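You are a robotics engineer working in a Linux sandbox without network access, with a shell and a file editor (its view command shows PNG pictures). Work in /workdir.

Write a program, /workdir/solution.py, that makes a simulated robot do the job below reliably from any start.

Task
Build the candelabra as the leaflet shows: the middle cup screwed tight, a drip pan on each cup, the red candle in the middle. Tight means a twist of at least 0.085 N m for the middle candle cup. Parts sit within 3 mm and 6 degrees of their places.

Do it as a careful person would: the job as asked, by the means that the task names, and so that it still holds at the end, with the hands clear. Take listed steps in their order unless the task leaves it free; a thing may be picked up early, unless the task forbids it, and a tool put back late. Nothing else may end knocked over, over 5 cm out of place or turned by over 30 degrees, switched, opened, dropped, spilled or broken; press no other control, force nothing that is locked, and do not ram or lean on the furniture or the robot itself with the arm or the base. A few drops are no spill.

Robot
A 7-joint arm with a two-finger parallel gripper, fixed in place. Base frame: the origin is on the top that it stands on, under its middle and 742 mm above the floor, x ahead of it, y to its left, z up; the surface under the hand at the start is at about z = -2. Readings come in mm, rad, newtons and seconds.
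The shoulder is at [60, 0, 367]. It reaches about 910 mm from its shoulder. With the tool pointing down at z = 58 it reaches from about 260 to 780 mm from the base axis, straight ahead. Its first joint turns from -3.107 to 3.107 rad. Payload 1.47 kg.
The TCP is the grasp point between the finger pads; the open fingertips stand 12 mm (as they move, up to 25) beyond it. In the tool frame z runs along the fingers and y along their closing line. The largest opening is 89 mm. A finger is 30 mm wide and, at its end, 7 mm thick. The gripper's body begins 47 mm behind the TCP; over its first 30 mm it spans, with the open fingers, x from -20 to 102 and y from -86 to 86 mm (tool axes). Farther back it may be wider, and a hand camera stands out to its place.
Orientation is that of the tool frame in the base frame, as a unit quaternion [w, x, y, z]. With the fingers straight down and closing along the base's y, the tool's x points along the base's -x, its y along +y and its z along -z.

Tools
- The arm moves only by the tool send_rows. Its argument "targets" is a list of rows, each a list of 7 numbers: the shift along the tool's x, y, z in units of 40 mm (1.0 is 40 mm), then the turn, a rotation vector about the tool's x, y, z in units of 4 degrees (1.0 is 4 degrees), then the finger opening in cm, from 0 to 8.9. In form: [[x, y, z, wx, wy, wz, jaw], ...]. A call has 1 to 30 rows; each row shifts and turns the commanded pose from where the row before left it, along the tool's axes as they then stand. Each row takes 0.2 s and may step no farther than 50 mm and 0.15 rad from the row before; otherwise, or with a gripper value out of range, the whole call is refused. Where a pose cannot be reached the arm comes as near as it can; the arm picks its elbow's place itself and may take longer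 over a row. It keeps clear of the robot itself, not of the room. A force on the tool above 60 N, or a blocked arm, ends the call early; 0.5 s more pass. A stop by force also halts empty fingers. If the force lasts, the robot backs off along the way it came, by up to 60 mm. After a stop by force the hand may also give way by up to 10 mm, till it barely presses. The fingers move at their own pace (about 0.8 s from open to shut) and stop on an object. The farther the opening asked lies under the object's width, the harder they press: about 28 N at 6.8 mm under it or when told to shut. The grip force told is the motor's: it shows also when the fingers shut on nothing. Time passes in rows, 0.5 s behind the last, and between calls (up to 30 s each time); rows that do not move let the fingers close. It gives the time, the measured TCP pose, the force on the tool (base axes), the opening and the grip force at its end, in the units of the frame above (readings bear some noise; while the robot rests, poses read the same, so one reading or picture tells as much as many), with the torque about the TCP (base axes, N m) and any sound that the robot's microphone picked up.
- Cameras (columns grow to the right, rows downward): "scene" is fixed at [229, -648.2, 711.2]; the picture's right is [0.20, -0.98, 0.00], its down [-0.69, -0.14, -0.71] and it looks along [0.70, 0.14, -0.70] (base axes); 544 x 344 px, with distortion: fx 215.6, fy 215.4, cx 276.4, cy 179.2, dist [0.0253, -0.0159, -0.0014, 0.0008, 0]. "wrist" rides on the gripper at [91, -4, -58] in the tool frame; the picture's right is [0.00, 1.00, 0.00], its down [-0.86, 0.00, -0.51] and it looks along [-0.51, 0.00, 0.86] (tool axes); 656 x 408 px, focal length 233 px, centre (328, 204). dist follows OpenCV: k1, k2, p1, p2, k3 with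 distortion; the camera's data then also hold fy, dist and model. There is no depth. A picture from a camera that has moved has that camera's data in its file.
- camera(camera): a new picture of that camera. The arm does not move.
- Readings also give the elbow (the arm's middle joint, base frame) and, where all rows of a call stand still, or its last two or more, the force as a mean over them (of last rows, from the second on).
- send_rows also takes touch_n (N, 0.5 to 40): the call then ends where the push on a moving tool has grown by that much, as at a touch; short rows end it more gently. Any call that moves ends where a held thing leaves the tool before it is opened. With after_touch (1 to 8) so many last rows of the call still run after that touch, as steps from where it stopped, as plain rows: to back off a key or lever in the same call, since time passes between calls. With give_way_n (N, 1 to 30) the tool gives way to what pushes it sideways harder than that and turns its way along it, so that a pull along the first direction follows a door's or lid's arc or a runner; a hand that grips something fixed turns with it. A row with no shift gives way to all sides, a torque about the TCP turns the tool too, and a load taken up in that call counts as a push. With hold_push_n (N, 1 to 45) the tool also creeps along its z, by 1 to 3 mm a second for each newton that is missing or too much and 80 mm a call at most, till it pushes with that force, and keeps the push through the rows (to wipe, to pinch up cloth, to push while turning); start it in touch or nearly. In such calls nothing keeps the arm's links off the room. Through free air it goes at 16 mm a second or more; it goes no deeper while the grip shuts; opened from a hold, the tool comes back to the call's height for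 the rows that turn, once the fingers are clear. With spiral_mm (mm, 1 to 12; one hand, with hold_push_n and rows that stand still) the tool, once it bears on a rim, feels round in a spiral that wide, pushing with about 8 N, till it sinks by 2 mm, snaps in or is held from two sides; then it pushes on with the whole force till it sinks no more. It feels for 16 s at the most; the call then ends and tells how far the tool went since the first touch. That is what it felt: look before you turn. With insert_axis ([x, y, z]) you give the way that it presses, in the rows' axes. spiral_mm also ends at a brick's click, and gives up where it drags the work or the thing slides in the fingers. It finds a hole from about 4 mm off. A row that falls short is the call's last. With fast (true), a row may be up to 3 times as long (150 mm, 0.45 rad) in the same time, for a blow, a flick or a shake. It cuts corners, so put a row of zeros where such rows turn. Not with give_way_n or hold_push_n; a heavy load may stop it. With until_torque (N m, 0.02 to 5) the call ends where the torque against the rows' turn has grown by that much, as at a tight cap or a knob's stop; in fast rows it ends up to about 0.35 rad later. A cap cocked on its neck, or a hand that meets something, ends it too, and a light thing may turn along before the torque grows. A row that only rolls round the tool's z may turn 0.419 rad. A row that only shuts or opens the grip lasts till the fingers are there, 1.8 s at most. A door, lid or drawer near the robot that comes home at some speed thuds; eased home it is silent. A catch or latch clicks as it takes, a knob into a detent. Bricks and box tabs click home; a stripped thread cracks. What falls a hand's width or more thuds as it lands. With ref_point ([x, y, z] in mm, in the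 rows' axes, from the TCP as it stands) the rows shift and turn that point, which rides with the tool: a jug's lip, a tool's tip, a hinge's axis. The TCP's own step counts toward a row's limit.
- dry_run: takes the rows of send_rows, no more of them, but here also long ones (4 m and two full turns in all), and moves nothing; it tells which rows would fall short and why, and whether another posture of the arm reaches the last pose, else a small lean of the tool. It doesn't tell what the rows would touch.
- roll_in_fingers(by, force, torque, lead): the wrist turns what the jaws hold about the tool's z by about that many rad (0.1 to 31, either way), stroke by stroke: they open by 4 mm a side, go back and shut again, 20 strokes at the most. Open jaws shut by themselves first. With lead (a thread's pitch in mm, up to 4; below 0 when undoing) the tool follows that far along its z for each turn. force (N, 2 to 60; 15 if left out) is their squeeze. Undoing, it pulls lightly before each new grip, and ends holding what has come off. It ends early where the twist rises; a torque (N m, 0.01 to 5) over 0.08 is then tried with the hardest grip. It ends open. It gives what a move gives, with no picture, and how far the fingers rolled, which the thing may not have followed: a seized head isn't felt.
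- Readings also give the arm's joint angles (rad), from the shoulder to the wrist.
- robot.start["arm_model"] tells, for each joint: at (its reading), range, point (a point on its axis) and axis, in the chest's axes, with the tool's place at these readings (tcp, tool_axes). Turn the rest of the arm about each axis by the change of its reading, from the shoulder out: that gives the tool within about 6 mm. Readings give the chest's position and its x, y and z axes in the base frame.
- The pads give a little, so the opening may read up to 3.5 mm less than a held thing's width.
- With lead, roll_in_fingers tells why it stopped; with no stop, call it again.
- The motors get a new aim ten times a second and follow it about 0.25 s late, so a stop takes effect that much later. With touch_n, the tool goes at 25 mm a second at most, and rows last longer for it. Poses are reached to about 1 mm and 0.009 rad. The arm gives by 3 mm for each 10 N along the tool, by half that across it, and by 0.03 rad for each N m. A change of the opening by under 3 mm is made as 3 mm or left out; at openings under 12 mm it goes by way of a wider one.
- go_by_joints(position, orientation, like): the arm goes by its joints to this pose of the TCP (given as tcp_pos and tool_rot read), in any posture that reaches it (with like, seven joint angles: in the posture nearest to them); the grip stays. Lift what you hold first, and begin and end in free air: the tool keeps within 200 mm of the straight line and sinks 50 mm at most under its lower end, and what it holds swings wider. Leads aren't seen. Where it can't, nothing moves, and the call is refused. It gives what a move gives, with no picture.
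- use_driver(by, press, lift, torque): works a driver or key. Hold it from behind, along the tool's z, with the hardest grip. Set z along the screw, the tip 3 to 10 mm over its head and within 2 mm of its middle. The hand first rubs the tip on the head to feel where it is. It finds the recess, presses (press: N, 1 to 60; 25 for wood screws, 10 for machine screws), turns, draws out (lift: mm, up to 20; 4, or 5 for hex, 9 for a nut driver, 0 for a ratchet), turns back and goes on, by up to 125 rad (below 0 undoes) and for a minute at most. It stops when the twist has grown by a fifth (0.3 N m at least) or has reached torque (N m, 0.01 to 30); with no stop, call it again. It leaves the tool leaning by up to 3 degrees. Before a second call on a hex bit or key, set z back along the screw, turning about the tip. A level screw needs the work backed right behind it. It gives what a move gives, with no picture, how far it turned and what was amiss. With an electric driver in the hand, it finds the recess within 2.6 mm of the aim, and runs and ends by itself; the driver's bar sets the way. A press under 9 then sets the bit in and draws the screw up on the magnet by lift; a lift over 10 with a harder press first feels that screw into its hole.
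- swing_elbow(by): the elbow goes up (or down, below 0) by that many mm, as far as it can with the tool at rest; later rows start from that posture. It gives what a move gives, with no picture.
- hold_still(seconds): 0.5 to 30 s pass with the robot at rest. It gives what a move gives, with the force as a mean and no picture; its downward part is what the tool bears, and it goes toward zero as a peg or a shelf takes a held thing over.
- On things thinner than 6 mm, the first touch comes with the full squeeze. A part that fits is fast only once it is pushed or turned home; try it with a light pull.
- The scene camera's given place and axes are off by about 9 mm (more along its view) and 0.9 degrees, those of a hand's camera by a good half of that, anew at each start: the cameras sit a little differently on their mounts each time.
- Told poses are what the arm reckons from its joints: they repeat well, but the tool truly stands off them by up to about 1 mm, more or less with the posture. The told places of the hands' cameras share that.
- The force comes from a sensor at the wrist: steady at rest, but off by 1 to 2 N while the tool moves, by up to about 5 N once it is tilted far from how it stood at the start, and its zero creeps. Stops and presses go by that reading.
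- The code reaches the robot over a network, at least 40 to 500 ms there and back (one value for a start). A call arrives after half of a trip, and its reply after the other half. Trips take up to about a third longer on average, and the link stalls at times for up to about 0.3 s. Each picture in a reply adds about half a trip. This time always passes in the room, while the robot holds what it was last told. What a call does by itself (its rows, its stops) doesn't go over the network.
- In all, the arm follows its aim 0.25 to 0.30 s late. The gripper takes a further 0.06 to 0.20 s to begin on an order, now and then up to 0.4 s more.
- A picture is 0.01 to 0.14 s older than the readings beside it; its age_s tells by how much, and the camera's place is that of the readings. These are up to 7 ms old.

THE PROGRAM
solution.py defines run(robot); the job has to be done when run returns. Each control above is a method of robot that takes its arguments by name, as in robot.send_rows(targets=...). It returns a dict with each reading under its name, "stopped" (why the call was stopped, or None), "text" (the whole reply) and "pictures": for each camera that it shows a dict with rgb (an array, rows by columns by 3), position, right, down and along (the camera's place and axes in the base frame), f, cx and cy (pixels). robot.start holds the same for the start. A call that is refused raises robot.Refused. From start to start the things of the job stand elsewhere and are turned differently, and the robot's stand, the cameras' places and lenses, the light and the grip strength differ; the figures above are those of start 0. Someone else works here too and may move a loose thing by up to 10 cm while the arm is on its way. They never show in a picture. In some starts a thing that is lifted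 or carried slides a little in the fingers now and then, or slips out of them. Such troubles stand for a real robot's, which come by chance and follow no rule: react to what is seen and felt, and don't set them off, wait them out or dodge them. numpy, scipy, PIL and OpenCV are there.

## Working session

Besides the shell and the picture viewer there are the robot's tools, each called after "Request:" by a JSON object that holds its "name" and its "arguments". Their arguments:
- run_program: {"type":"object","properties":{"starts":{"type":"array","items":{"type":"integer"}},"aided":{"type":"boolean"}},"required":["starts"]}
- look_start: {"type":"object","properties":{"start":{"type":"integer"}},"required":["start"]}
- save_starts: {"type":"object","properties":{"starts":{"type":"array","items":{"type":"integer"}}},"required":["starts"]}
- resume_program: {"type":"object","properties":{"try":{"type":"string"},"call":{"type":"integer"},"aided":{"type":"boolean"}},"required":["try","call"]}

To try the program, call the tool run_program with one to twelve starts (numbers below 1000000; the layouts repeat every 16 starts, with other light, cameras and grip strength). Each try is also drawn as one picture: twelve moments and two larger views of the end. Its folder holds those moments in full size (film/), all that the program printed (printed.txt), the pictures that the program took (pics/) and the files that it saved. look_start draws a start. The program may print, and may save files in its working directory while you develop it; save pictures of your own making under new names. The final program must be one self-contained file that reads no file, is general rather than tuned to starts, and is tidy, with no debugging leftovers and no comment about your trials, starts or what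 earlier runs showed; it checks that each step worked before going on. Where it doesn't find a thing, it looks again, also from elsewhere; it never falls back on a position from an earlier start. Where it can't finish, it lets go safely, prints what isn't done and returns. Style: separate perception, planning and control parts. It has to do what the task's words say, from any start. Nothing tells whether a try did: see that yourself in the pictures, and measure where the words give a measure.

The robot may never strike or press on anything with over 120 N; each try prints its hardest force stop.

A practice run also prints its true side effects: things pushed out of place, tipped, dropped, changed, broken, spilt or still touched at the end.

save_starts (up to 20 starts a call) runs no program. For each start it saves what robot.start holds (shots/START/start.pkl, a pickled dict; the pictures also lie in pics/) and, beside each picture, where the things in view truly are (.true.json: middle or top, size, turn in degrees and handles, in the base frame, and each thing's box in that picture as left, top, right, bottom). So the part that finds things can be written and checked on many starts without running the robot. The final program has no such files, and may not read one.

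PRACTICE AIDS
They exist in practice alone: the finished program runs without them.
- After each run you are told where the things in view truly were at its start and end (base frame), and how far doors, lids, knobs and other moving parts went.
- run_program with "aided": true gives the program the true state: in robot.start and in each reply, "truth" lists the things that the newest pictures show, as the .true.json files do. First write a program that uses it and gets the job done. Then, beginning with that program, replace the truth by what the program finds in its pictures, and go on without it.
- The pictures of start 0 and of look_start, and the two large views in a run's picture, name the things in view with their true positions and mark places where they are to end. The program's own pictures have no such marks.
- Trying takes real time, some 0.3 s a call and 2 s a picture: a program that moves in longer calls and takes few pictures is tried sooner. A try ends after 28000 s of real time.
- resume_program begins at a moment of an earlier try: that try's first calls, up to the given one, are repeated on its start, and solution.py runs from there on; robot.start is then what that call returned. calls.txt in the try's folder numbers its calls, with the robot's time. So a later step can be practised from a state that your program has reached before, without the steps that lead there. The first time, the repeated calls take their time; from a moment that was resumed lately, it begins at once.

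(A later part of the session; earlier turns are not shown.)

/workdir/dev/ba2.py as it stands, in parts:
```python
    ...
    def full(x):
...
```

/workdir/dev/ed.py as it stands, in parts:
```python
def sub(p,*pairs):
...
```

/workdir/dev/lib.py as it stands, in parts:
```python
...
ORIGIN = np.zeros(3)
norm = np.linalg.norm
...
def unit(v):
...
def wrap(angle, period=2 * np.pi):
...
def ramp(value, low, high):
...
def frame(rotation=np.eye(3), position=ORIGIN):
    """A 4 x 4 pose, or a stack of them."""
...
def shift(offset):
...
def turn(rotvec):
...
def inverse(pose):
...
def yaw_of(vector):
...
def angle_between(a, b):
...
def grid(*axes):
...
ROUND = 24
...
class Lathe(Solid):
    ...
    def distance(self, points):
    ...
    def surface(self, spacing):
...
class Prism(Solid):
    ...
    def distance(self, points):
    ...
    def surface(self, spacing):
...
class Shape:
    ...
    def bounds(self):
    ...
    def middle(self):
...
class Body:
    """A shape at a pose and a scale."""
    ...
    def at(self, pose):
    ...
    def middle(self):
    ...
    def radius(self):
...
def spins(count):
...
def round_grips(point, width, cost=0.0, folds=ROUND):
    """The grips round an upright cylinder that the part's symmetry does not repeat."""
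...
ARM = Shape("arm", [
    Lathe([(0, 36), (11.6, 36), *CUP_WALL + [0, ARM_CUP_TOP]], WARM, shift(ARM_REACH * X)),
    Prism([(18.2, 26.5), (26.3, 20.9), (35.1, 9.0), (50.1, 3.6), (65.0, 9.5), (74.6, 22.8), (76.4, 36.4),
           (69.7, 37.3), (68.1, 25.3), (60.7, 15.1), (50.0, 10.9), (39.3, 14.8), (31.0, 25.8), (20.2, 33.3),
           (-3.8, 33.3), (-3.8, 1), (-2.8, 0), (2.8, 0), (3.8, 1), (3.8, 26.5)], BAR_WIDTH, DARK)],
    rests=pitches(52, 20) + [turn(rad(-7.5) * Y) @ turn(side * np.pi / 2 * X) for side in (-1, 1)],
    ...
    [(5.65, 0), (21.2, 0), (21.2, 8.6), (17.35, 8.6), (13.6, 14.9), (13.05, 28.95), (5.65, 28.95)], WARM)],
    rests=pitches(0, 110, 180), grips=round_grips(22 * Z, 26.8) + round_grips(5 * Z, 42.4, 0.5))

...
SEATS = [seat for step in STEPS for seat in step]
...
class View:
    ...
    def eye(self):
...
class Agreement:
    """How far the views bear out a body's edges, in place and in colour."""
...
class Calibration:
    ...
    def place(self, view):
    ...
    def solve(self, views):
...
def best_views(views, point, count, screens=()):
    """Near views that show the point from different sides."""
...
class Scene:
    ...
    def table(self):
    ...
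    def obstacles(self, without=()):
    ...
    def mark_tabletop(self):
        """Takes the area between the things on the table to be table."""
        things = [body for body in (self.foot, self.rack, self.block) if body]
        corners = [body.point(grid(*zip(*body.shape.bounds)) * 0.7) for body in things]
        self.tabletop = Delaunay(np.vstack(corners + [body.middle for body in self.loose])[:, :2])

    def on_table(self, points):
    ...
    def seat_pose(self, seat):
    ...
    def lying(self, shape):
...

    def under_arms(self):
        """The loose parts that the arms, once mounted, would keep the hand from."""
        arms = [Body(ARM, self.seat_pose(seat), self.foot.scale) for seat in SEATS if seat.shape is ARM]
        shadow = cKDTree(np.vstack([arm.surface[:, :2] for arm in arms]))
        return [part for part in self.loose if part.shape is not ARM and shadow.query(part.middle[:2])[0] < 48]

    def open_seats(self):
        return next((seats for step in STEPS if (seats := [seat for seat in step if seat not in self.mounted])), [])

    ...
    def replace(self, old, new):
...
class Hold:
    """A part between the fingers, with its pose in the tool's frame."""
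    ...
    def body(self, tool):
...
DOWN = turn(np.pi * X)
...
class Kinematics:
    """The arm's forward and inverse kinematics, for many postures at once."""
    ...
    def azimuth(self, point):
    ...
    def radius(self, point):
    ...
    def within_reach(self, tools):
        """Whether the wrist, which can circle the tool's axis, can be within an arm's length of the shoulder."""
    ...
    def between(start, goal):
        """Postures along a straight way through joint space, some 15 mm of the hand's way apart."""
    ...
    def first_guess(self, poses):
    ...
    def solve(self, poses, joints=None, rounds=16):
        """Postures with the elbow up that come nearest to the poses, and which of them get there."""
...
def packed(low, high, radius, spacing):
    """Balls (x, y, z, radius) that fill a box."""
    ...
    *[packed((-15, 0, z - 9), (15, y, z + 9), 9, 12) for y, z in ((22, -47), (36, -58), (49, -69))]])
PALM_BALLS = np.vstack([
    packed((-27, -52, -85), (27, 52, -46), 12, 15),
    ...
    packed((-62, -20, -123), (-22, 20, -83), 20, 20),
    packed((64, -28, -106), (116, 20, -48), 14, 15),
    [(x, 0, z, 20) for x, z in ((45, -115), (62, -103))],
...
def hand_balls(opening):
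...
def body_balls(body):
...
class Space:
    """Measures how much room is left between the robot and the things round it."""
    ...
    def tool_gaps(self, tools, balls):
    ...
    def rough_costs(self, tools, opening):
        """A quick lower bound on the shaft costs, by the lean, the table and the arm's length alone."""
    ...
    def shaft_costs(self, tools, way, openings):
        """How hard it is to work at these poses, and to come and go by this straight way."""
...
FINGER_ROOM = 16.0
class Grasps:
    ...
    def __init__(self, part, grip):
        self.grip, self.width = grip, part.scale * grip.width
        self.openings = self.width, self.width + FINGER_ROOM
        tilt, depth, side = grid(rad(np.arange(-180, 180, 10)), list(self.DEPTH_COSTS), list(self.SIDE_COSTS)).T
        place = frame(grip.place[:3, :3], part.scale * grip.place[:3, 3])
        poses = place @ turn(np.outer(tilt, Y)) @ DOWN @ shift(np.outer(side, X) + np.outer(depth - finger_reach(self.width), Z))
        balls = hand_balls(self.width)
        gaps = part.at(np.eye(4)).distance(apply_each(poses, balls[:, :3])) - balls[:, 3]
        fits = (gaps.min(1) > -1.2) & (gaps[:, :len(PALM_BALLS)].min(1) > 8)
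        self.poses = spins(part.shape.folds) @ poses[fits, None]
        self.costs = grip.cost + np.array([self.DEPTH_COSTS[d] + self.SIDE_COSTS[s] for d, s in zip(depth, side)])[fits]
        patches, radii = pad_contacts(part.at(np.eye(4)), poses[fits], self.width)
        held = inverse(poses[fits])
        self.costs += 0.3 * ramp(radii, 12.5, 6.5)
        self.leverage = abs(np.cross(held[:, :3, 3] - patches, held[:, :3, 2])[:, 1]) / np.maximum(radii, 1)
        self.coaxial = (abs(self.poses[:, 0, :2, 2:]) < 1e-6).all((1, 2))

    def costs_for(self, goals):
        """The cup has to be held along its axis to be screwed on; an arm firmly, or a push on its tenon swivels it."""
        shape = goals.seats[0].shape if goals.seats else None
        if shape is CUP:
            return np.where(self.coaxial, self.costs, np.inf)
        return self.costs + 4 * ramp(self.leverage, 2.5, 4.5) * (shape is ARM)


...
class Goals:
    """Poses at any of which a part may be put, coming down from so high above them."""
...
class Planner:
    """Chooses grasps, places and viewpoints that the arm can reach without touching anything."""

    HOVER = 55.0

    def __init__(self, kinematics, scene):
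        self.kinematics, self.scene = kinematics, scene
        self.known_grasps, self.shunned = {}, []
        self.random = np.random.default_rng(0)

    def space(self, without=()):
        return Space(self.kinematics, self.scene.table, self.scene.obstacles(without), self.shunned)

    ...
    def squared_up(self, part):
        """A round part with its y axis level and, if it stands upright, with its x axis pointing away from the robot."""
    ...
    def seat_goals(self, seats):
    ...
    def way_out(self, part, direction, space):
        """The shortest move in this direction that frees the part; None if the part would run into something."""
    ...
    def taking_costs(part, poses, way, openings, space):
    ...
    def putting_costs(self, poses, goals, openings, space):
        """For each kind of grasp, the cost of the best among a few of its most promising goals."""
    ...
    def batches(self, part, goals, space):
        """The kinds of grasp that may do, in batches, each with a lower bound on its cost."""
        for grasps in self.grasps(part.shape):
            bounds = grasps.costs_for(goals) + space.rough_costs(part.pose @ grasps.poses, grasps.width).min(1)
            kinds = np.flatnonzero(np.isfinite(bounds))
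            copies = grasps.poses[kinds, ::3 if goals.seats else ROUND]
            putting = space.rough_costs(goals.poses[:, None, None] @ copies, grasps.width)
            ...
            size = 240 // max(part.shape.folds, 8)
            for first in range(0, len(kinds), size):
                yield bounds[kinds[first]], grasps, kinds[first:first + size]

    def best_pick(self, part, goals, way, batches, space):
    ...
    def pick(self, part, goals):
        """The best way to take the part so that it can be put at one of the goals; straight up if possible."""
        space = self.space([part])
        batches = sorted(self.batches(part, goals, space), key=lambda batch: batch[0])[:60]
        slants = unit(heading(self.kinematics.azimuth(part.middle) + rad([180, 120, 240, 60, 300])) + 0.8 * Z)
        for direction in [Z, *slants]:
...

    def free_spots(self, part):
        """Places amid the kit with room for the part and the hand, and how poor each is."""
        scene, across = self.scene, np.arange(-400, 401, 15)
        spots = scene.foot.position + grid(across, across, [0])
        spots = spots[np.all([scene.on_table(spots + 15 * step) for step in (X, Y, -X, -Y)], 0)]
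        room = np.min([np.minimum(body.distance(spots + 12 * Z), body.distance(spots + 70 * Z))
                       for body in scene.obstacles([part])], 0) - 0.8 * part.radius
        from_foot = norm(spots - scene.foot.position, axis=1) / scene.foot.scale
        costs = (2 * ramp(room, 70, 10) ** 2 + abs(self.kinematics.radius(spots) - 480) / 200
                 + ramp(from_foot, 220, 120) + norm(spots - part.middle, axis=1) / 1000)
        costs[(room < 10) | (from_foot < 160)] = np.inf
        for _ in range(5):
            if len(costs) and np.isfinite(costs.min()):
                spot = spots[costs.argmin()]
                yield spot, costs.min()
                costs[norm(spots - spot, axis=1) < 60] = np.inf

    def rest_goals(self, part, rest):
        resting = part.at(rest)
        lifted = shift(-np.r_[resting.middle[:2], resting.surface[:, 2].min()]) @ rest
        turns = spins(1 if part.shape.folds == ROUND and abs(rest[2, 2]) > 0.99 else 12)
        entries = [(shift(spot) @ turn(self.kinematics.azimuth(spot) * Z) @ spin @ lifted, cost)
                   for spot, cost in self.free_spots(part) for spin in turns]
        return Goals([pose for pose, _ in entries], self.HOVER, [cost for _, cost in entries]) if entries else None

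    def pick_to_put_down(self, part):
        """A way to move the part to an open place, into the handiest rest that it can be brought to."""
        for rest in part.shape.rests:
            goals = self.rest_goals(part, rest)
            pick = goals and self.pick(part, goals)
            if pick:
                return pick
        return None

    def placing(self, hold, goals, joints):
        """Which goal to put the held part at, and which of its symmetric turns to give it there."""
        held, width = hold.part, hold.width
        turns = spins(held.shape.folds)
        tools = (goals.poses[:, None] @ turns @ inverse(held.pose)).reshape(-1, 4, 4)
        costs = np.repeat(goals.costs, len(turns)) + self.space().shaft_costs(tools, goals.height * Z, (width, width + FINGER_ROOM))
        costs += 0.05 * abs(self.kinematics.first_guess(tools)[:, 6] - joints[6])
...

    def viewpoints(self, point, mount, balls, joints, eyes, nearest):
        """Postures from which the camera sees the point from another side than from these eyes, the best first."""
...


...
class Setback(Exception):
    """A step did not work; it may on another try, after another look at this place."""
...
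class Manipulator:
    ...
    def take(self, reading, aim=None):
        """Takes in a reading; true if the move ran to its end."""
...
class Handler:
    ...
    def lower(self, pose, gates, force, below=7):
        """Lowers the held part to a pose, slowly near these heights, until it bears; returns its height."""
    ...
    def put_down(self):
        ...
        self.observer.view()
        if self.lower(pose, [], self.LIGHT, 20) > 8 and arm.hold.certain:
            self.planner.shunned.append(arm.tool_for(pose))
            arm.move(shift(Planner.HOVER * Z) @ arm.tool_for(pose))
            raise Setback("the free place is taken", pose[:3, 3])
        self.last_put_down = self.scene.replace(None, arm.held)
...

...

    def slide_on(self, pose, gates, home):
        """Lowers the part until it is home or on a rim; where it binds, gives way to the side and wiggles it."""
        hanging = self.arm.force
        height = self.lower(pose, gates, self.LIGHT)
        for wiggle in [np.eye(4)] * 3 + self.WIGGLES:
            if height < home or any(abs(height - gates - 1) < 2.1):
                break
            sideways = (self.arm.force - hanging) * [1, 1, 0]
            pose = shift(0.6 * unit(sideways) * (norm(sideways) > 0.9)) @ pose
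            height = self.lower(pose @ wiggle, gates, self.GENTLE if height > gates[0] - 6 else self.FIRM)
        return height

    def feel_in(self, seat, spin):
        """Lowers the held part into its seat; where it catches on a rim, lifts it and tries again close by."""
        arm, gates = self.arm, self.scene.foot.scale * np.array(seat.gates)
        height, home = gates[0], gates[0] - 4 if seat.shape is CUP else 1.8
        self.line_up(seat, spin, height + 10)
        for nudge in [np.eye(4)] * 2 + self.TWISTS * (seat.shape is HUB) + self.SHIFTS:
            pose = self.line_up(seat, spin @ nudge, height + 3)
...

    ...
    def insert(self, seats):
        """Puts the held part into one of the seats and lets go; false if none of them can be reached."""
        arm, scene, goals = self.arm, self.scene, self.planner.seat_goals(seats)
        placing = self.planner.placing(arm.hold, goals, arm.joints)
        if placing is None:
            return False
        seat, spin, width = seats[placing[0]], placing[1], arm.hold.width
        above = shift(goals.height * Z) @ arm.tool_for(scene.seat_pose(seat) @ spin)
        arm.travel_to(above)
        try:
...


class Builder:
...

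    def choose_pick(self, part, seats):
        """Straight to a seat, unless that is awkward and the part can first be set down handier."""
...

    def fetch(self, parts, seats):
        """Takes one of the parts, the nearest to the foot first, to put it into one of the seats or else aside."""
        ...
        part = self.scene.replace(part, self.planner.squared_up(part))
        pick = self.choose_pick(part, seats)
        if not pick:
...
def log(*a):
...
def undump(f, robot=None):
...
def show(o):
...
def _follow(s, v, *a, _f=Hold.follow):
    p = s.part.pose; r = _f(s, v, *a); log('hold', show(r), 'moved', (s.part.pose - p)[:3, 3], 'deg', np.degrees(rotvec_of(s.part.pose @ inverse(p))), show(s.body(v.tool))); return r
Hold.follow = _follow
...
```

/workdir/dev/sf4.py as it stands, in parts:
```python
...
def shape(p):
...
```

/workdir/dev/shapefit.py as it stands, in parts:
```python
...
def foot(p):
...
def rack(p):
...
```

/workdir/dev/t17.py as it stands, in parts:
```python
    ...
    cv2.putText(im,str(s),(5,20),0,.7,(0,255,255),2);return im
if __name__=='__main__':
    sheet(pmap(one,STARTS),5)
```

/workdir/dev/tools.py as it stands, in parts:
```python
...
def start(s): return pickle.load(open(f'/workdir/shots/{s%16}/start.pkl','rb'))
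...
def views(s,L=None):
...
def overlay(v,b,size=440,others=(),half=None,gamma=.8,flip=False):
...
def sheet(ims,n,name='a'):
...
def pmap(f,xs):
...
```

View /workdir/dev/a.png

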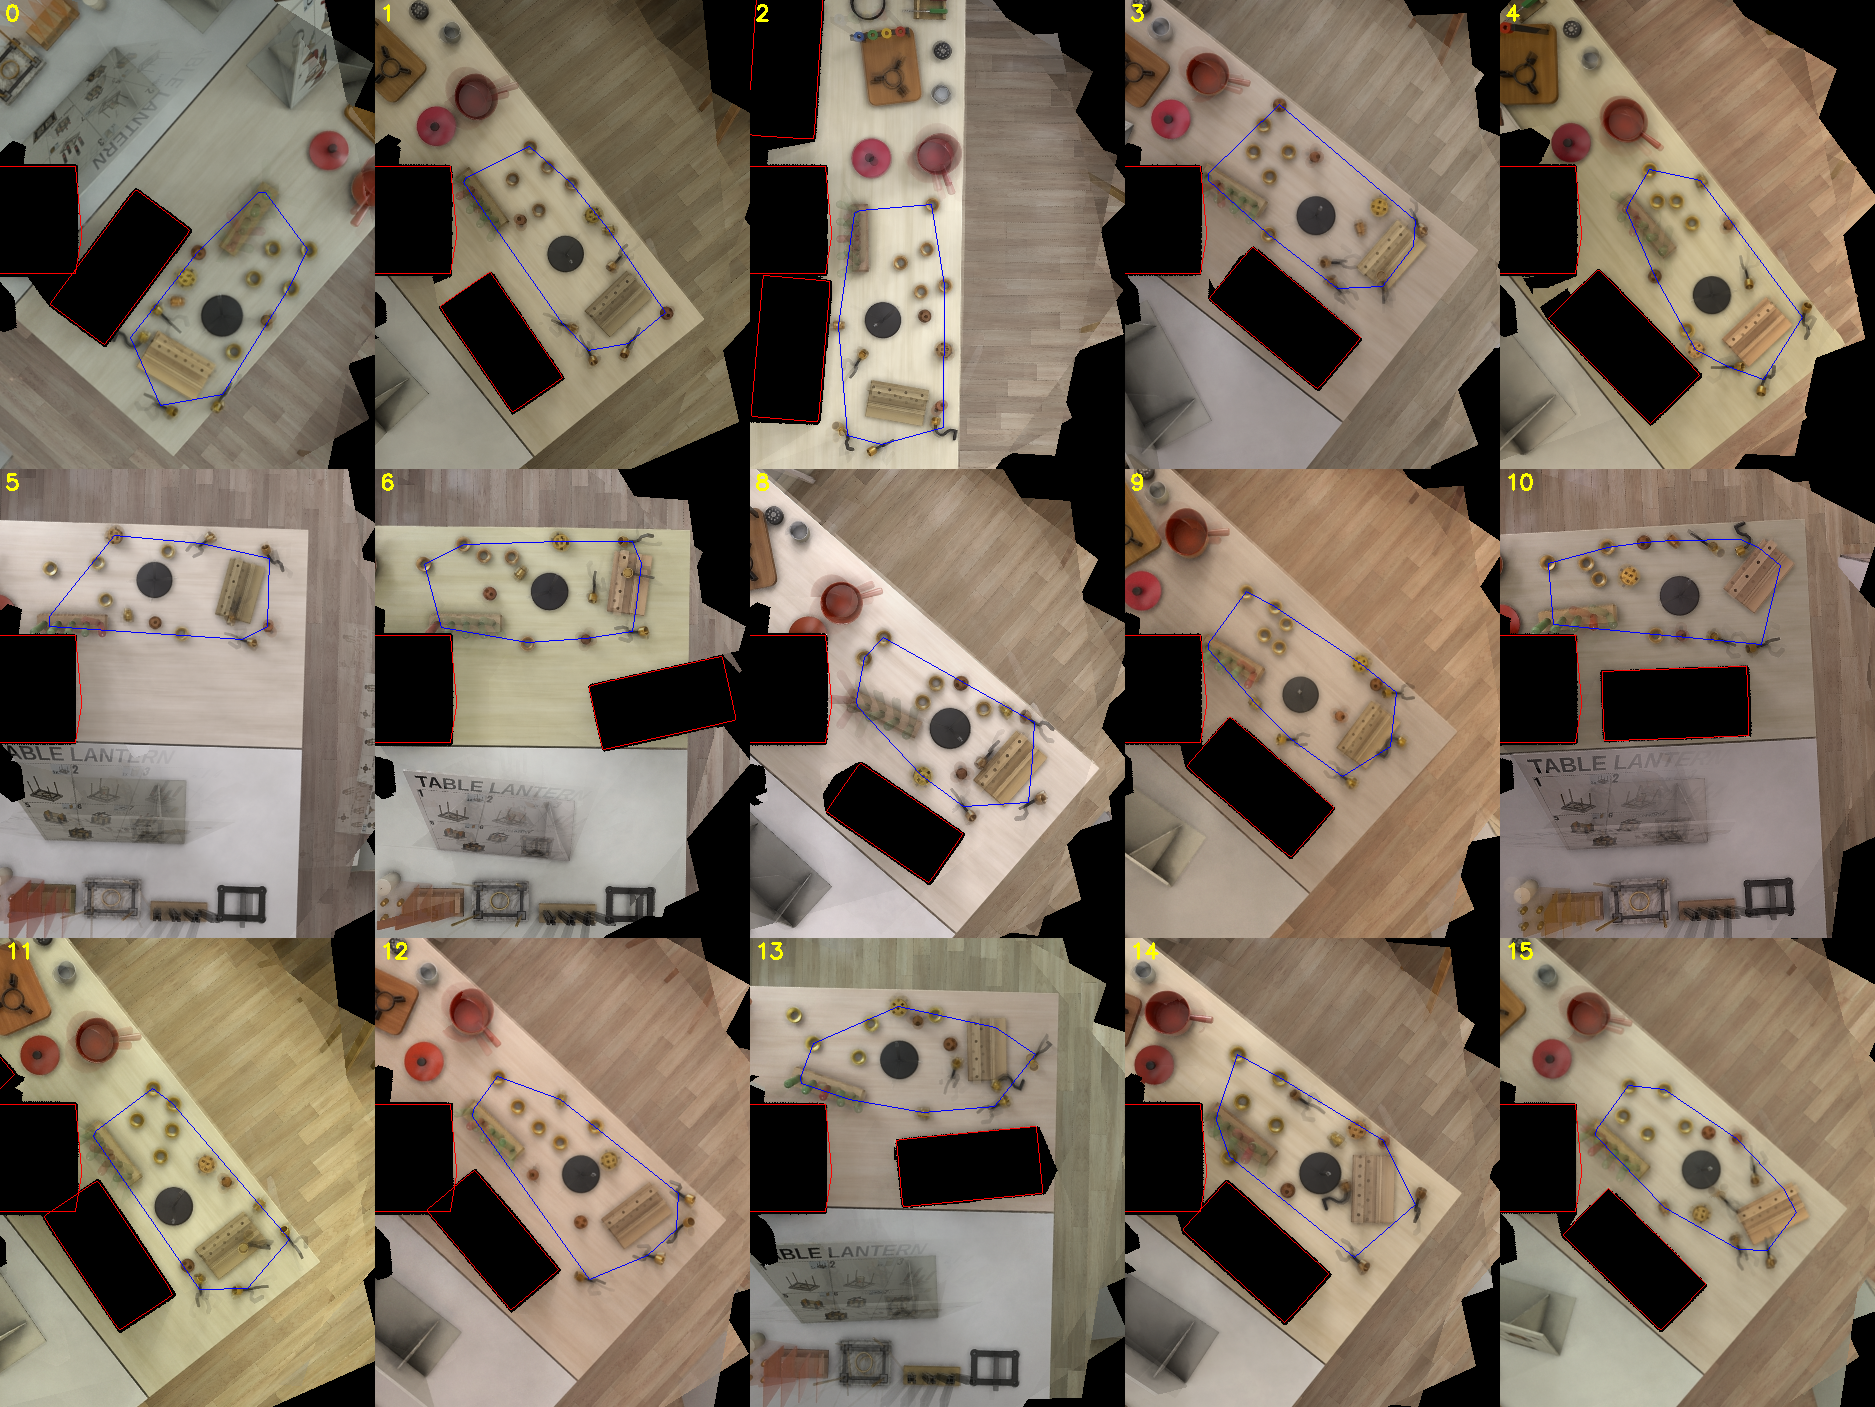

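```bash
cd /workdir
python3 - <<'E'
import sys;sys.path.insert(0,'dev')
from ed import *
sub('src/22_parts.py','grips=round_grips(22 * Z, 26.8) + round_grips(5 * Z, 42.4, 0.5))','grips=round_grips(8 * Z, 42.4))')
sub('src/36_scene.py','''        """Takes the area between the things on the table to be table."""''','''        """Takes the area between the robot and the things on the table to be table."""''',
'''np.vstack(corners + [body.middle for body in self.loose])''','''np.vstack([ORIGIN, *corners, *[body.middle for body in self.loose]])''')
between('src/36_scene.py','    def under_arms','    def open_seats','''    def distance_from_arms(self, points):
        """How far the points are, seen from above, from where the arms are or will be."""
        arms = [Body(ARM, self.seat_pose(seat), self.foot.scale) for seat in SEATS if seat.shape is ARM]
        return cKDTree(np.vstack([arm.surface[:, :2] for arm in arms])).query(points[..., :2])[0]

    def under_arms(self):
        """The loose parts that the arms, once mounted, would keep the hand from."""
        return [part for part in self.loose if part.shape is not ARM and self.distance_from_arms(part.middle) < 48]

''')
sub('src/44_grasps.py','''        self.coaxial = ''','''        self.camera_x = self.poses[:, 0, 0] @ (*CAMERA_PLACE, 1)
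        self.coaxial = ''',
'''        """The cup has to be held along its axis to be screwed on; an arm firmly, or a push on its tenon swivels it."""''',
'''        """The cup has to be held along its axis to be screwed on.

        An arm has to be held firmly, or a push on its tenon swivels it, and so that the stem does not hide it.
        """''',
'''self.costs + 4 * ramp(self.leverage, 2.5, 4.5) * (shape is ARM)''','''self.costs + (shape is ARM) * 4 * (ramp(self.leverage, 2.5, 4.5) + ramp(self.camera_x, 10, -15))''')
sub('src/42_space.py','''PALM_BALLS = np.vstack([''','''CAMERA_PLACE = np.array([90, -4, -58])
PALM_BALLS = np.vstack([''','''packed((64, -28, -106), (116, 20, -48), 14, 15)''','''packed(CAMERA_PLACE - (26, 24, 48), CAMERA_PLACE + (26, 24, 10), 14, 15)''')
sub('src/44_grasps.py','''        """The kinds of grasp that may do, in batches, each with a lower bound on its cost."""
''','''        """The kinds of grasp that may do, in batches, each with a lower bound on its cost; the most promising first."""
        batches = []
''','''            for first in range(0, len(kinds), size):
                yield bounds[kinds[first]], grasps, kinds[first:first + size]
''','''            batches += [(bounds[kinds[first]], grasps, kinds[first:first + size]) for first in range(0, len(kinds), size)]
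        return sorted(batches, key=lambda batch: batch[0])
''','''sorted(self.batches(part, goals, space), key=lambda batch: batch[0])[:60]''','''self.batches(part, goals, space)[:60]''')
between('src/44_grasps.py','    def free_spots','    def viewpoints','''    def free_spots(self, part):
        """A few open places on the table, and how poor each is."""
        scene, across = self.scene, np.arange(-450, 451, 15)
        spots = scene.foot.position + grid(across, across, [0])
        spots = spots[np.all([scene.on_table(spots + 0.5 * part.radius * step) for step in (X, Y, -X, -Y)], 0)]
        room = np.min([body.distance(spots + height * Z) for body in scene.obstacles([part]) for height in (12, 70)], 0)
        from_arms = scene.distance_from_arms(spots)
        costs = (2 * ramp(room - 0.8 * part.radius, 70, 0) ** 2 + abs(self.kinematics.radius(spots) - 480) / 200
                 + ramp(from_arms, 110, 30) + 3 * (from_arms < 55) + norm(spots - part.middle, axis=1) / 1000)
        costs[room < 0.5 * part.radius + 10] = np.inf
        for _ in range(6):
            if np.isfinite(costs).any():
                spot = spots[costs.argmin()]
                yield spot, costs.min() / 2
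                costs[norm(spots - spot, axis=1) < 60] = np.inf

    def onward_costs(self, part, poses):
        """What it would cost to take the part to its seat from each of these poses, which are all of one rest."""
        seats, best = self.scene.open_seats(), np.full(len(poses), 12.0)
        if not seats or seats[0].shape is not part.shape:
            return 0 * best
        goals, space = self.seat_goals(seats), self.space([part])
        nearby = part.at(frame(poses[0, :3, :3], [450, 0, poses[0, 2, 3]]))
        for _, grasps, kinds in self.batches(nearby, goals, space)[:6]:
            seating = grasps.costs_for(goals)[kinds] + self.putting_costs(grasps.poses[kinds], goals, grasps.openings, space)
            promise = seating[:, None] + space.rough_costs(nearby.pose @ grasps.poses[kinds], grasps.width)
            for kind, copy in zip(*np.unravel_index(np.argsort(promise, axis=None)[:16:5], promise.shape)):
                if (better := promise[kind, copy] < best).any():
                    taking = space.shaft_costs(poses[better] @ grasps.poses[kinds[kind], copy], self.HOVER * Z, grasps.openings)
                    best[better] = np.minimum(best[better], seating[kind] + taking)
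        return best

    def rest_goals(self, part, rest, cost):
        """The poses in which the part can be left on the table in this rest."""
        lifted = shift(-np.r_[part.at(rest).middle[:2], part.at(rest).surface[:, 2].min()]) @ rest
        turns = spins(1 if part.shape.folds == ROUND and abs(rest[2, 2]) > 0.99 else 12)
        entries = [(shift(spot) @ turn(self.kinematics.azimuth(spot) * Z) @ spin @ lifted, poorness)
                   for spot, poorness in self.free_spots(part) for spin in turns]
        poses, costs = np.array([pose for pose, _ in entries]), np.array([poorness for _, poorness in entries])
        free = Space(self.kinematics, -np.inf, self.scene.obstacles([part])).tool_gaps(poses, body_balls(part.at(np.eye(4)))) > 12
        if not free.any():
            return None
        return Goals(poses[free], self.HOVER, cost + costs[free] + self.SEATING_WEIGHT * self.onward_costs(part, poses[free]))

    def pick_to_put_down(self, part):
        """The best way to move the part to an open place, from where it will be handy to take."""
        picks = [self.pick(part, goals) for rank, rest in enumerate(part.shape.rests) if (goals := self.rest_goals(part, rest, rank))]
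        return min(filter(None, picks), key=lambda pick: pick.cost, default=None)

    def choose_pick(self, part, seats, urgency):
        """Straight to a seat, unless that is awkward and the part can first be set down handier."""
        direct = self.pick(part, self.seat_goals(seats)) if seats else None
        if direct and direct.cost < 3.5 + urgency:
            return direct
        aside = self.pick_to_put_down(part)
        return aside if not direct or aside and aside.cost + urgency < self.SEATING_WEIGHT * direct.cost else direct

    def placing(self, hold, goals, joints):
        """The cost of the best goal for the held part, its index, and which of its symmetric turns to give the part."""
        held, width = hold.part, hold.width
        turns = spins(held.shape.folds)
        tools = (goals.poses[:, None] @ turns @ inverse(held.pose)).reshape(-1, 4, 4)
        costs = np.repeat(goals.costs, len(turns)) + self.space().shaft_costs(tools, goals.height * Z, (width, width + FINGER_ROOM))
        costs += 0.05 * abs(self.kinematics.first_guess(tools)[:, 6] - joints[6])
        goal, spin = divmod(costs.argmin(), len(turns))
        return costs.min(), goal, turns[spin]

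    def resting_place(self, hold, tool, joints):
        """A pose on the table for the held part: in one of its rests if possible, else as the hand holds it."""
        as_held = [frame((pose @ hold.part.pose)[:3, :3]) for pose in (DOWN, tool)]
        least, best = np.inf, None
        for rank, rest in enumerate([*hold.part.shape.rests, *as_held]):
            if (best is None or rank < len(hold.part.shape.rests)) and (goals := self.rest_goals(hold.body(tool), rest, rank)):
                cost, goal, spin = self.placing(hold, goals, joints)
                if cost < least:
                    least, best = cost, goals.poses[goal] @ spin
        return best

''')
sub('src/44_grasps.py','    HOVER = 55.0\n','    HOVER, SEATING_WEIGHT = 55.0, 3.0\n')
between('src/56_builder.py','    def choose_pick','    def fetch','')
sub('src/56_builder.py','self.choose_pick(part, seats)','self.planner.choose_pick(part, seats, self.fetches)')
sub('src/54_handler.py','''        placing = self.planner.placing(arm.hold, goals, arm.joints)
        if placing is None:
            return False
        seat, spin, width = seats[placing[0]], placing[1], arm.hold.width
''','''        cost, goal, spin = self.planner.placing(arm.hold, goals, arm.joints)
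        if not np.isfinite(cost):
            return False
        seat, width = seats[goal], arm.hold.width
''',
'''        if self.lower(pose, [], self.LIGHT, 20) > 8 and arm.hold.certain:
''','''        height = self.lower(pose, [], self.LIGHT, 20)
        if height < -19 or height > 8 and arm.hold.certain:
''','''raise Setback("the free place is taken", pose[:3, 3])''','''raise Setback("the part did not come to bear on the table", pose[:3, 3])''')
between('src/54_handler.py','    def slide_on','    def feel_in','''    def slide_on(self, pose, gates, home):
        """Lowers the part until it is home or on a rim; where it binds, gives way to the side and wiggles it.

        An arm is pushed but gently until its tenon is well inside the socket, or it would swivel in the fingers.
        """
        hanging, delicate = self.arm.force, self.arm.held.shape is ARM
        height, pushes = self.lower(pose, gates, self.LIGHT), 0
        for wiggle in [np.eye(4)] * 3 + self.WIGGLES:
            on_rim, shallow = any(abs(height - gates - 1) < 2.1), any(abs(height - gates + 1.5) < 4.6)
            if height < home or pushes >= (1 - delicate if on_rim else 3 - delicate if shallow else np.inf):
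                break
            sideways = (self.arm.force - hanging) * [1, 1, 0]
            pose = shift(0.6 * unit(sideways) * (norm(sideways) > 0.9)) @ pose
            before, height = height, self.lower(pose @ wiggle, gates, self.GENTLE if shallow and delicate else self.FIRM)
            pushes = pushes + 1 if before - height < 3 else 0
        return height

''')
sub('dev/debug.py',"log('hold', show(r), 'moved'","log('hold', show(r), f'seen={Agreement(s.body(v.tool), [v], *a).seen:.0f}', 'moved'")
E
cat > dev/t18.py <<'E'
from t17 import *
import glob
def sim(s):
    if isinstance(s,str):
        b=undump(s);S,P,K=b.scene,b.planner,b.planner.kinematics;S.mark_tabletop();s=s.split('/')[-3]
    else:
        S=scene(s);K=Kinematics(start(s));P=Planner(K,S)
    lib.log=lambda *a:0
    out=[];t0=time.process_time();q=np.zeros(7);worst=0
    def handle(part,seats,n):
        nonlocal worst
        part=S.replace(part,P.squared_up(part));t=time.process_time();pk=P.choose_pick(part,seats,n);worst=max(worst,time.process_time()-t)
        tl=round(np.degrees(angle_between(part.axis,Z)));nm=part.shape.name.split()[-1][:4]+(f'{tl}' if tl>5 else '')
        if not pk: out.append(f'{nm}:NONE');return None,part
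        tool=part.pose@pk.grasp;h=Hold(part.at(inverse(pk.grasp)),pk.grip);S.replace(part,None)
        if pk.goals.seats:
            c,g,sp=P.placing(h,pk.goals,q);S.mounted[seats[g]]=part.at(pk.goals.poses[g]@sp)
            if pk.cost>2.5 or part.shape is ARM: out.append(f"{nm}{'c' if part.shape is ARM and pk.grip.round else ''}:{pk.cost:.1f}")
            return True,None
        pose=P.resting_place(h,tool,q);out.append(f'{nm}>({pk.cost:.0f})')
        if pose is None: out.append('NOREST');return None,S.replace(None,part)
        return False,S.replace(None,part.at(pose))
    while seats:=S.open_seats():
        if seats[0].shape is ARM:
            for p in S.under_arms(): handle(p,[],1)
        parts=sorted(S.lying(seats[0].shape),key=lambda p:norm(p.middle-S.foot.position));done=False
        for part in parts:
            for n in range(1,5):
                done,part=handle(part,seats,n)
                if done is not False: break
            if done: break
        if not done:
            if parts: S.replace(part,None);out.append('FAIL')
            S.mounted[seats[0]]=Body(seats[0].shape,S.seat_pose(seats[0]),S.foot.scale)
    print(s,' '.join(out),f'cpu={time.process_time()-t0:.0f}/{worst:.0f}',flush=True)
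if __name__=='__main__': pmap(sim,[int(a) if a.isdigit() else a for a in sys.argv[1:]] or STARTS)
E
dev/build.sh dev/lib.py dev/debug.py; cd dev; timeout 560 python3 t18.py 2>&1 | tail -30
```

```text
1 arm53:3.3 arm53:3.3 arm53>(8) arm20:1.9 arm52>(10) arm20:1.9 coll:NONE FAIL cup85>(6) cpu=15/2
0 pan>(2) arm53>(7) arm52:2.1 arm52>(11) arm52:2.1 arm91>(24) arm90c:5.0 arm53>(8) arm52:2.2 coll:2.6 cup84>(5) pan:2.8 pan>(9) cpu=22/5
3 arm52>(8) arm20:2.1 arm52:3.0 armc:1.8 arm53>(14) arm20:2.1 coll:3.0 cup85>(5) cpu=16/4
2 coll>(3) cup84>(4) arm53>(8) arm20:2.0 arm21:2.3 arm90>(14) arm20:1.9 arm53>(9) arm20:2.0 coll:3.1 cup86>(6) cpu=22/5
4 arm53>(8) arm20:2.0 arm53>(8) arm20:2.0 arm53:NONE arm53>(15) arm52:2.9 arm53:NONE FAIL coll:2.8 cup85>(4) cpu=26/5
5 coll>(3) pan>(2) arm53>(8) arm20:1.8 arm53>(8) arm20:1.9 arm52>(8) arm20:1.9 arm53>(43) arm52>(8) arm20:2.0 coll:3.2 cup85>(5) cpu=30/8
6 cup85>(4) arm53:3.1 arm9c:3.3 arm53>(8) arm20:1.9 arm52:NONE FAIL coll:3.3 cup86>(4) cpu=13/2
8 pan>(2) pan>(2) arm53:3.5 arm53>(7) arm52:2.1 arm53>(8) arm52:2.2 arm53>(11) arm52:2.3 coll:2.8 cup85>(6) cpu=23/3
9 arm52>(8) arm20:1.9 arm53>(8) arm20:1.9 arm52:4.4 arm89>(23) arm90c:5.3 coll:3.2 cup86>(5) cpu=20/5
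10 arm20c:2.7 arm53:2.5 arm90>(14) arm20:2.1 arm53>(10) arm20:2.5 coll:2.9 cup85>(5) cpu=14/2
11 arm53>(8) arm20:2.0 armc:1.8 arm53:3.0 arm52>(9) arm20:2.1 coll:2.8 cup85>(8) cpu=16/4
12 pan>(2) arm52>(10) arm20:2.0 arm52>(9) arm20:2.0 arm53>(8) arm20:2.1 arm21>(13) arm20:2.1 coll:3.2 cup85>(5) cpu=25/4
13 pan>(2) arm53>(8) arm20:2.0 arm52>(8) arm20:2.0 arm91c:5.6 arm20c:3.8 coll:2.9 cup85>(4) cpu=18/4
15 pan>(2) arm21c:3.5 arm53>(9) arm20:2.1 arm53:2.9 arm53>(10) arm20:2.1 coll:2.9 cup85>(38) cup86>(4) cpu=17/2
14 coll>(2) cup84>(2) arm90>(24) arm90c:5.0 arm53:3.9 arm53>(7) arm52:2.1 arm53>(12) arm52:2.1 cup86>(4) pan:4.5 cpu=20/4
```

```bash
cd /workdir && python3 - <<'E'
import sys;sys.path.insert(0,'dev')
from ed import *
sub('src/22_parts.py','grips=round_grips(8 * Z, 42.4))','grips=round_grips(8 * Z, 42.4) + round_grips(10.5 * Z, 42.4, 2.5))')
sub('src/44_grasps.py','def rest_goals(self, part, rest, cost):','def rest_goals(self, part, rest, rank):','self.HOVER, cost + costs[free]','self.HOVER, 2 * rank + costs[free]')
E
dev/build.sh dev/lib.py dev/debug.py; sed -n '/def within_reach/,/^$/p;/def strain/,/^$/p;/def solve/,/^$/p;/def first_guess/,/^$/p' src/40_kinematics.py; cd dev; cat > t19.py <<'E'
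from t17 import *
lib.log=lambda *a:0
for s in (4,6):
    S=scene(s);K=Kinematics(start(s));P=Planner(K,S)
    for p in S.lying(ARM):
        if K.radius(p.middle)<780: continue
        az=K.azimuth(p.middle);print(s,p.middle,'r',K.radius(p.middle).round(),'yaw rel',np.degrees(wrap(yaw_of(p.pose[:3,0])-az)).round(),'scale',p.scale)
        sp=P.space([p]);print(' way',P.way_out(p,Z,sp))
        for g in P.grasps(ARM):
            T=(p.pose@g.poses)[:,0];r=np.isfinite(sp.rough_costs(T,g.width))
            if not r.any(): continue
            q,ok=K.solve(T[r]);gp=sp.tool_gaps(T[r],hand_balls(g.openings[1]));hi=K.solve(shift(60*Z)@T[r],q,8)[1]
            c=P.taking_costs(p,g.poses[r],60*Z,g.openings,sp)
            if (ok&(gp>3)).any(): print('  ',g.grip.place[:3,3],g.grip.place[:3,1],r.sum(),'ik',ok.sum(),'free',(ok&(gp>3)).sum(),'hi',(ok&hi&(gp>3)).sum(),'cost',c.min().round(1))
E
timeout 200 python3 t19.py
```

```text
    def within_reach(self, tools):
        """Whether the wrist, which can circle the tool's axis, can be within an arm's length of the shoulder."""
        wrist = apply(inverse(self.tool), self.points[5])
        to_shoulder = self.shoulder - tools[..., :3, 3]
        along = dot(to_shoulder, tools[..., :3, 2])
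        across = np.sqrt(abs(dot(to_shoulder, to_shoulder) - along ** 2))
        length = norm(self.points[[0, 5]] - self.points[3], axis=1).sum()
        return np.hypot(along - wrist[2], across - norm(wrist[:2])) < length - 2

    def first_guess(self, poses):
        flange = poses[:, :3, 3] - 250 * poses[:, :3, 2]
        joints = np.tile([0, 0.3, 0, 1.8, 0, 0.8, 0], (len(poses), 1))
        joints[:, 0] = self.azimuth(flange)
        rest = inverse(self.forward(joints)) @ poses
        joints[:, 6] = np.arctan2(rest[:, 1, 0] - rest[:, 0, 1], rest[:, 0, 0] + rest[:, 1, 1])
        return joints

    def solve(self, poses, joints=None, rounds=16):
        """Postures with the elbow up that come nearest to the poses, and which of them get there."""
        joints = self.first_guess(poses) if joints is None else np.broadcast_to(joints, (len(poses), 7))
        for number in range(rounds):
            links = self.links(joints)
            tool, jacobian = links[-1] @ self.tool, self.jacobians(links)
            error = np.c_[(poses - tool)[:, :3, 3] / self.LEVER,
                          np.cross(tool[:, :3, :3], poses[:, :3, :3], axis=1).sum(2) / 2]
            drift = -joints * [0, 0, 0.5, 0, 0.05, 0, 0] * (number < rounds - 5)
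            square = jacobian @ np.swapaxes(jacobian, 1, 2) + (2e-4 + 0.05 * dot(error, error))[:, None, None] * np.eye(6)
            effort = np.linalg.solve(square, error[..., None] - jacobian @ drift[..., None])
            step = drift + (jacobian * effort).sum(1)
            joints = joints + step / np.maximum(abs(step).max(1, keepdims=True) / 0.5, 1)
            joints[:, 6] = wrap(joints[:, 6])
            joints[:, :6] = joints[:, :6].clip(self.low[:6], self.high[:6])
        return joints, (norm(error, axis=1) < 2e-3) & (abs(joints[:, 6]) < self.high[6])

    def strain(self, joints):
        """How awkward the postures are: near a joint's end, or near to losing a direction of motion."""
        weakest = np.linalg.svd(self.jacobians(self.links(joints)), compute_uv=False)[:, -1]
        room = np.minimum(joints - self.low, self.high - joints)
        return ramp(weakest, 0.3, 0.05) ** 2 + (ramp(room, 0.3, 0) ** 2).sum(1) + 0.05 * abs(joints[:, [4, 6]]).sum(1)

4 [ 868.09 -264.4    27.45] r 850.0 yaw rel 98.0 scale 1.0157584788436298
 way [ 0.  0. 60.]
   [33.   0.  17.6] [0.8 0.  0.6] 3 ik 3 free 3 hi 3 cost inf
   [ 0.  0. 17.] [ 1. -0.  0.] 22 ik 5 free 3 hi 3 cost inf
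4 [ 742.06 -463.98   27.36] r 825.0 yaw rel -76.0 scale 1.0157584788436298
 way [ 0.  0. 60.]
   [33.   0.  17.6] [-0.8 -0.  -0.6] 3 ik 3 free 1 hi 1 cost inf
6 [723.95 518.6   30.46] r 842.0 yaw rel 146.0 scale 0.996257681644824
 way [ 0.  0. 60.]
6 [730.5  412.02  39.8 ] r 787.0 yaw rel 137.0 scale 0.996257681644824
 way [ 0.  0. 60.]
   [14.   0.  29.9] [0. 1. 0.] 31 ik 31 free 6 hi 6 cost 2.3
   [14.   0.  29.9] [-0. -1.  0.] 32 ik 32 free 32 hi 32 cost 0.8
   [33.   0.  17.6] [ 0. -1.  0.] 7 ik 7 free 5 hi 5 cost 1.2
   [ 0.  0. 17.] [-0. -1.  0.] 3 ik 2 free 2 hi 2 cost 1.9
   [73.  0. 50.] [0. 1. 0.] 91 ik 91 free 34 hi 34 cost 0.7
   [73.  0. 50.] [-0.26  0.97  0.  ] 91 ik 91 free 28 hi 28 cost 0.5
   [73.  0. 50.] [-0.5   0.87  0.  ] 91 ik 87 free 31 hi 31 cost 0.5
   [73.  0. 50.] [-0.87  0.5   0.  ] 93 ik 87 free 42 hi 42 cost 0.9
   [73.  0. 50.] [-0.97  0.26  0.  ] 95 ik 95 free 35 hi 35 cost 0.7
   [73.  0. 50.] [-1.  0.  0.] 98 ik 98 free 32 hi 32 cost 0.8
   [73.  0. 50.] [-0.97 -0.26  0.  ] 101 ik 101 free 39 hi 39 cost 0.9
   [73.  0. 50.] [-0.87 -0.5   0.  ] 80 ik 79 free 31 hi 31 cost 1.2
   [73.  0. 50.] [-0.5  -0.87  0.  ] 70 ik 65 free 33 hi 33 cost 1.3
   [73.  0. 50.] [-0.26 -0.97  0.  ] 143 ik 143 free 46 hi 46 cost 0.7
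   [73.  0. 50.] [-0. -1.  0.] 146 ik 146 free 50 hi 50 cost 0.5
   [73.  0. 50.] [ 0.26 -0.97  0.  ] 147 ik 127 free 56 hi 56 cost 0.3
   [73.  0. 50.] [ 0.5  -0.87  0.  ] 147 ik 147 free 59 hi 59 cost 0.2
   [73.  0. 50.] [ 0.71 -0.71  0.  ] 148 ik 148 free 58 hi 58 cost 0.3
   [73.  0. 50.] [ 0.87 -0.5   0.  ] 147 ik 147 free 61 hi 61 cost 0.4
   [73.  0. 50.] [ 0.97 -0.26  0.  ] 147 ik 127 free 50 hi 50 cost 0.5
   [73.  0. 50.] [ 1. -0.  0.] 158 ik 158 free 50 hi 50 cost 0.7
   [73.  0. 50.] [0.97 0.26 0.  ] 154 ik 149 free 53 hi 53 cost 0.8
   [73.  0. 50.] [0.87 0.5  0.  ] 80 ik 79 free 31 hi 31 cost 1.1
   [73.  0. 50.] [0.5  0.87 0.  ] 70 ik 64 free 32 hi 32 cost 1.4
   [73.  0. 50.] [0.26 0.97 0.  ] 90 ik 90 free 42 hi 42 cost 0.8
```

```bash
cd /workdir/dev; cat > t19.py <<'E'
from t17 import *
lib.log=lambda *a:0
ims=[]
for s in (4,6):
    S=scene(s);K=Kinematics(start(s));P=Planner(K,S)
    p=max(S.lying(ARM),key=lambda p:K.radius(p.middle));S.loose=[b for b in S.loose if b.shape is not ARM or b is p]
    sp=P.space([p]);print(s,'rack gap',S.rack.distance(p.surface).min().round(1))
    for g in P.grasps(ARM):
        T=(p.pose@g.poses)[:,0];r=K.within_reach(T)
        if not r.any(): continue
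        q,ok=K.solve(T[r],rounds=30);gp=sp.tool_gaps(T[r],hand_balls(g.width+8))
        if not ok.any(): continue
        i=np.where(ok,gp,-99).argmax()
        if gp[i]>-3: print('  ',g.grip.place[:3,3],g.grip.place[:3,1],r.sum(),'ik',ok.sum(),'gap',gp[i].round(1),'lean',np.degrees(np.arccos(-T[r][i,2,2])).round(),'cant',T[r][i,2,1].round(2),'dist',norm(T[r][i,:3,3]-K.shoulder).round())
    V=views(s)[:11];v=best_views(V,p.middle,1,S.screens)[0];ims.append(overlay(v,p,440,half=60))
sheet(ims,2)
E
timeout 200 python3 t19.py
```

```text
4 rack gap 28.9
   [33.   0.  17.6] [0.8 0.  0.6] 3 ik 3 gap 14.7 lean 43.0 cant 0.28 dist 895.0
   [ 0.  0. 17.] [ 1. -0.  0.] 27 ik 4 gap 16.9 lean 63.0 cant 0.8 dist 889.0
6 rack gap 16.6
   [73.  0. 50.] [0. 1. 0.] 106 ik 99 gap -0.7 lean 32.0 cant -0.0 dist 866.0
   [73.  0. 50.] [-0.26  0.97  0.  ] 123 ik 94 gap 3.6 lean 43.0 cant -0.21 dist 874.0
   [73.  0. 50.] [-0.71  0.71  0.  ] 150 ik 64 gap -2.4 lean 52.0 cant -0.56 dist 873.0
   [73.  0. 50.] [-0.71 -0.71  0.  ] 122 ik 115 gap 0.1 lean 35.0 cant -0.56 dist 865.0
   [73.  0. 50.] [-0.5  -0.87  0.  ] 103 ik 98 gap 0.5 lean 25.0 cant -0.39 dist 866.0
   [73.  0. 50.] [-0.26 -0.97  0.  ] 98 ik 93 gap -0.7 lean 72.0 cant -0.2 dist 868.0
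   [73.  0. 50.] [-0. -1.  0.] 106 ik 99 gap -0.7 lean 32.0 cant 0.0 dist 866.0
   [73.  0. 50.] [ 0.26 -0.97  0.  ] 123 ik 94 gap 3.6 lean 43.0 cant 0.21 dist 874.0
   [73.  0. 50.] [ 0.5  -0.87  0.  ] 138 ik 64 gap 4.6 lean 61.0 cant 0.4 dist 870.0
   [73.  0. 50.] [ 0.71 -0.71  0.  ] 150 ik 64 gap -2.4 lean 68.0 cant 0.56 dist 868.0
   [73.  0. 50.] [0.71 0.71 0.  ] 122 ik 115 gap 0.1 lean 35.0 cant 0.56 dist 865.0
   [73.  0. 50.] [0.5  0.87 0.  ] 103 ik 98 gap 0.5 lean 25.0 cant 0.39 dist 866.0
   [73.  0. 50.] [0.26 0.97 0.  ] 98 ik 93 gap -2.2 lean 33.0 cant 0.2 dist 869.0
```

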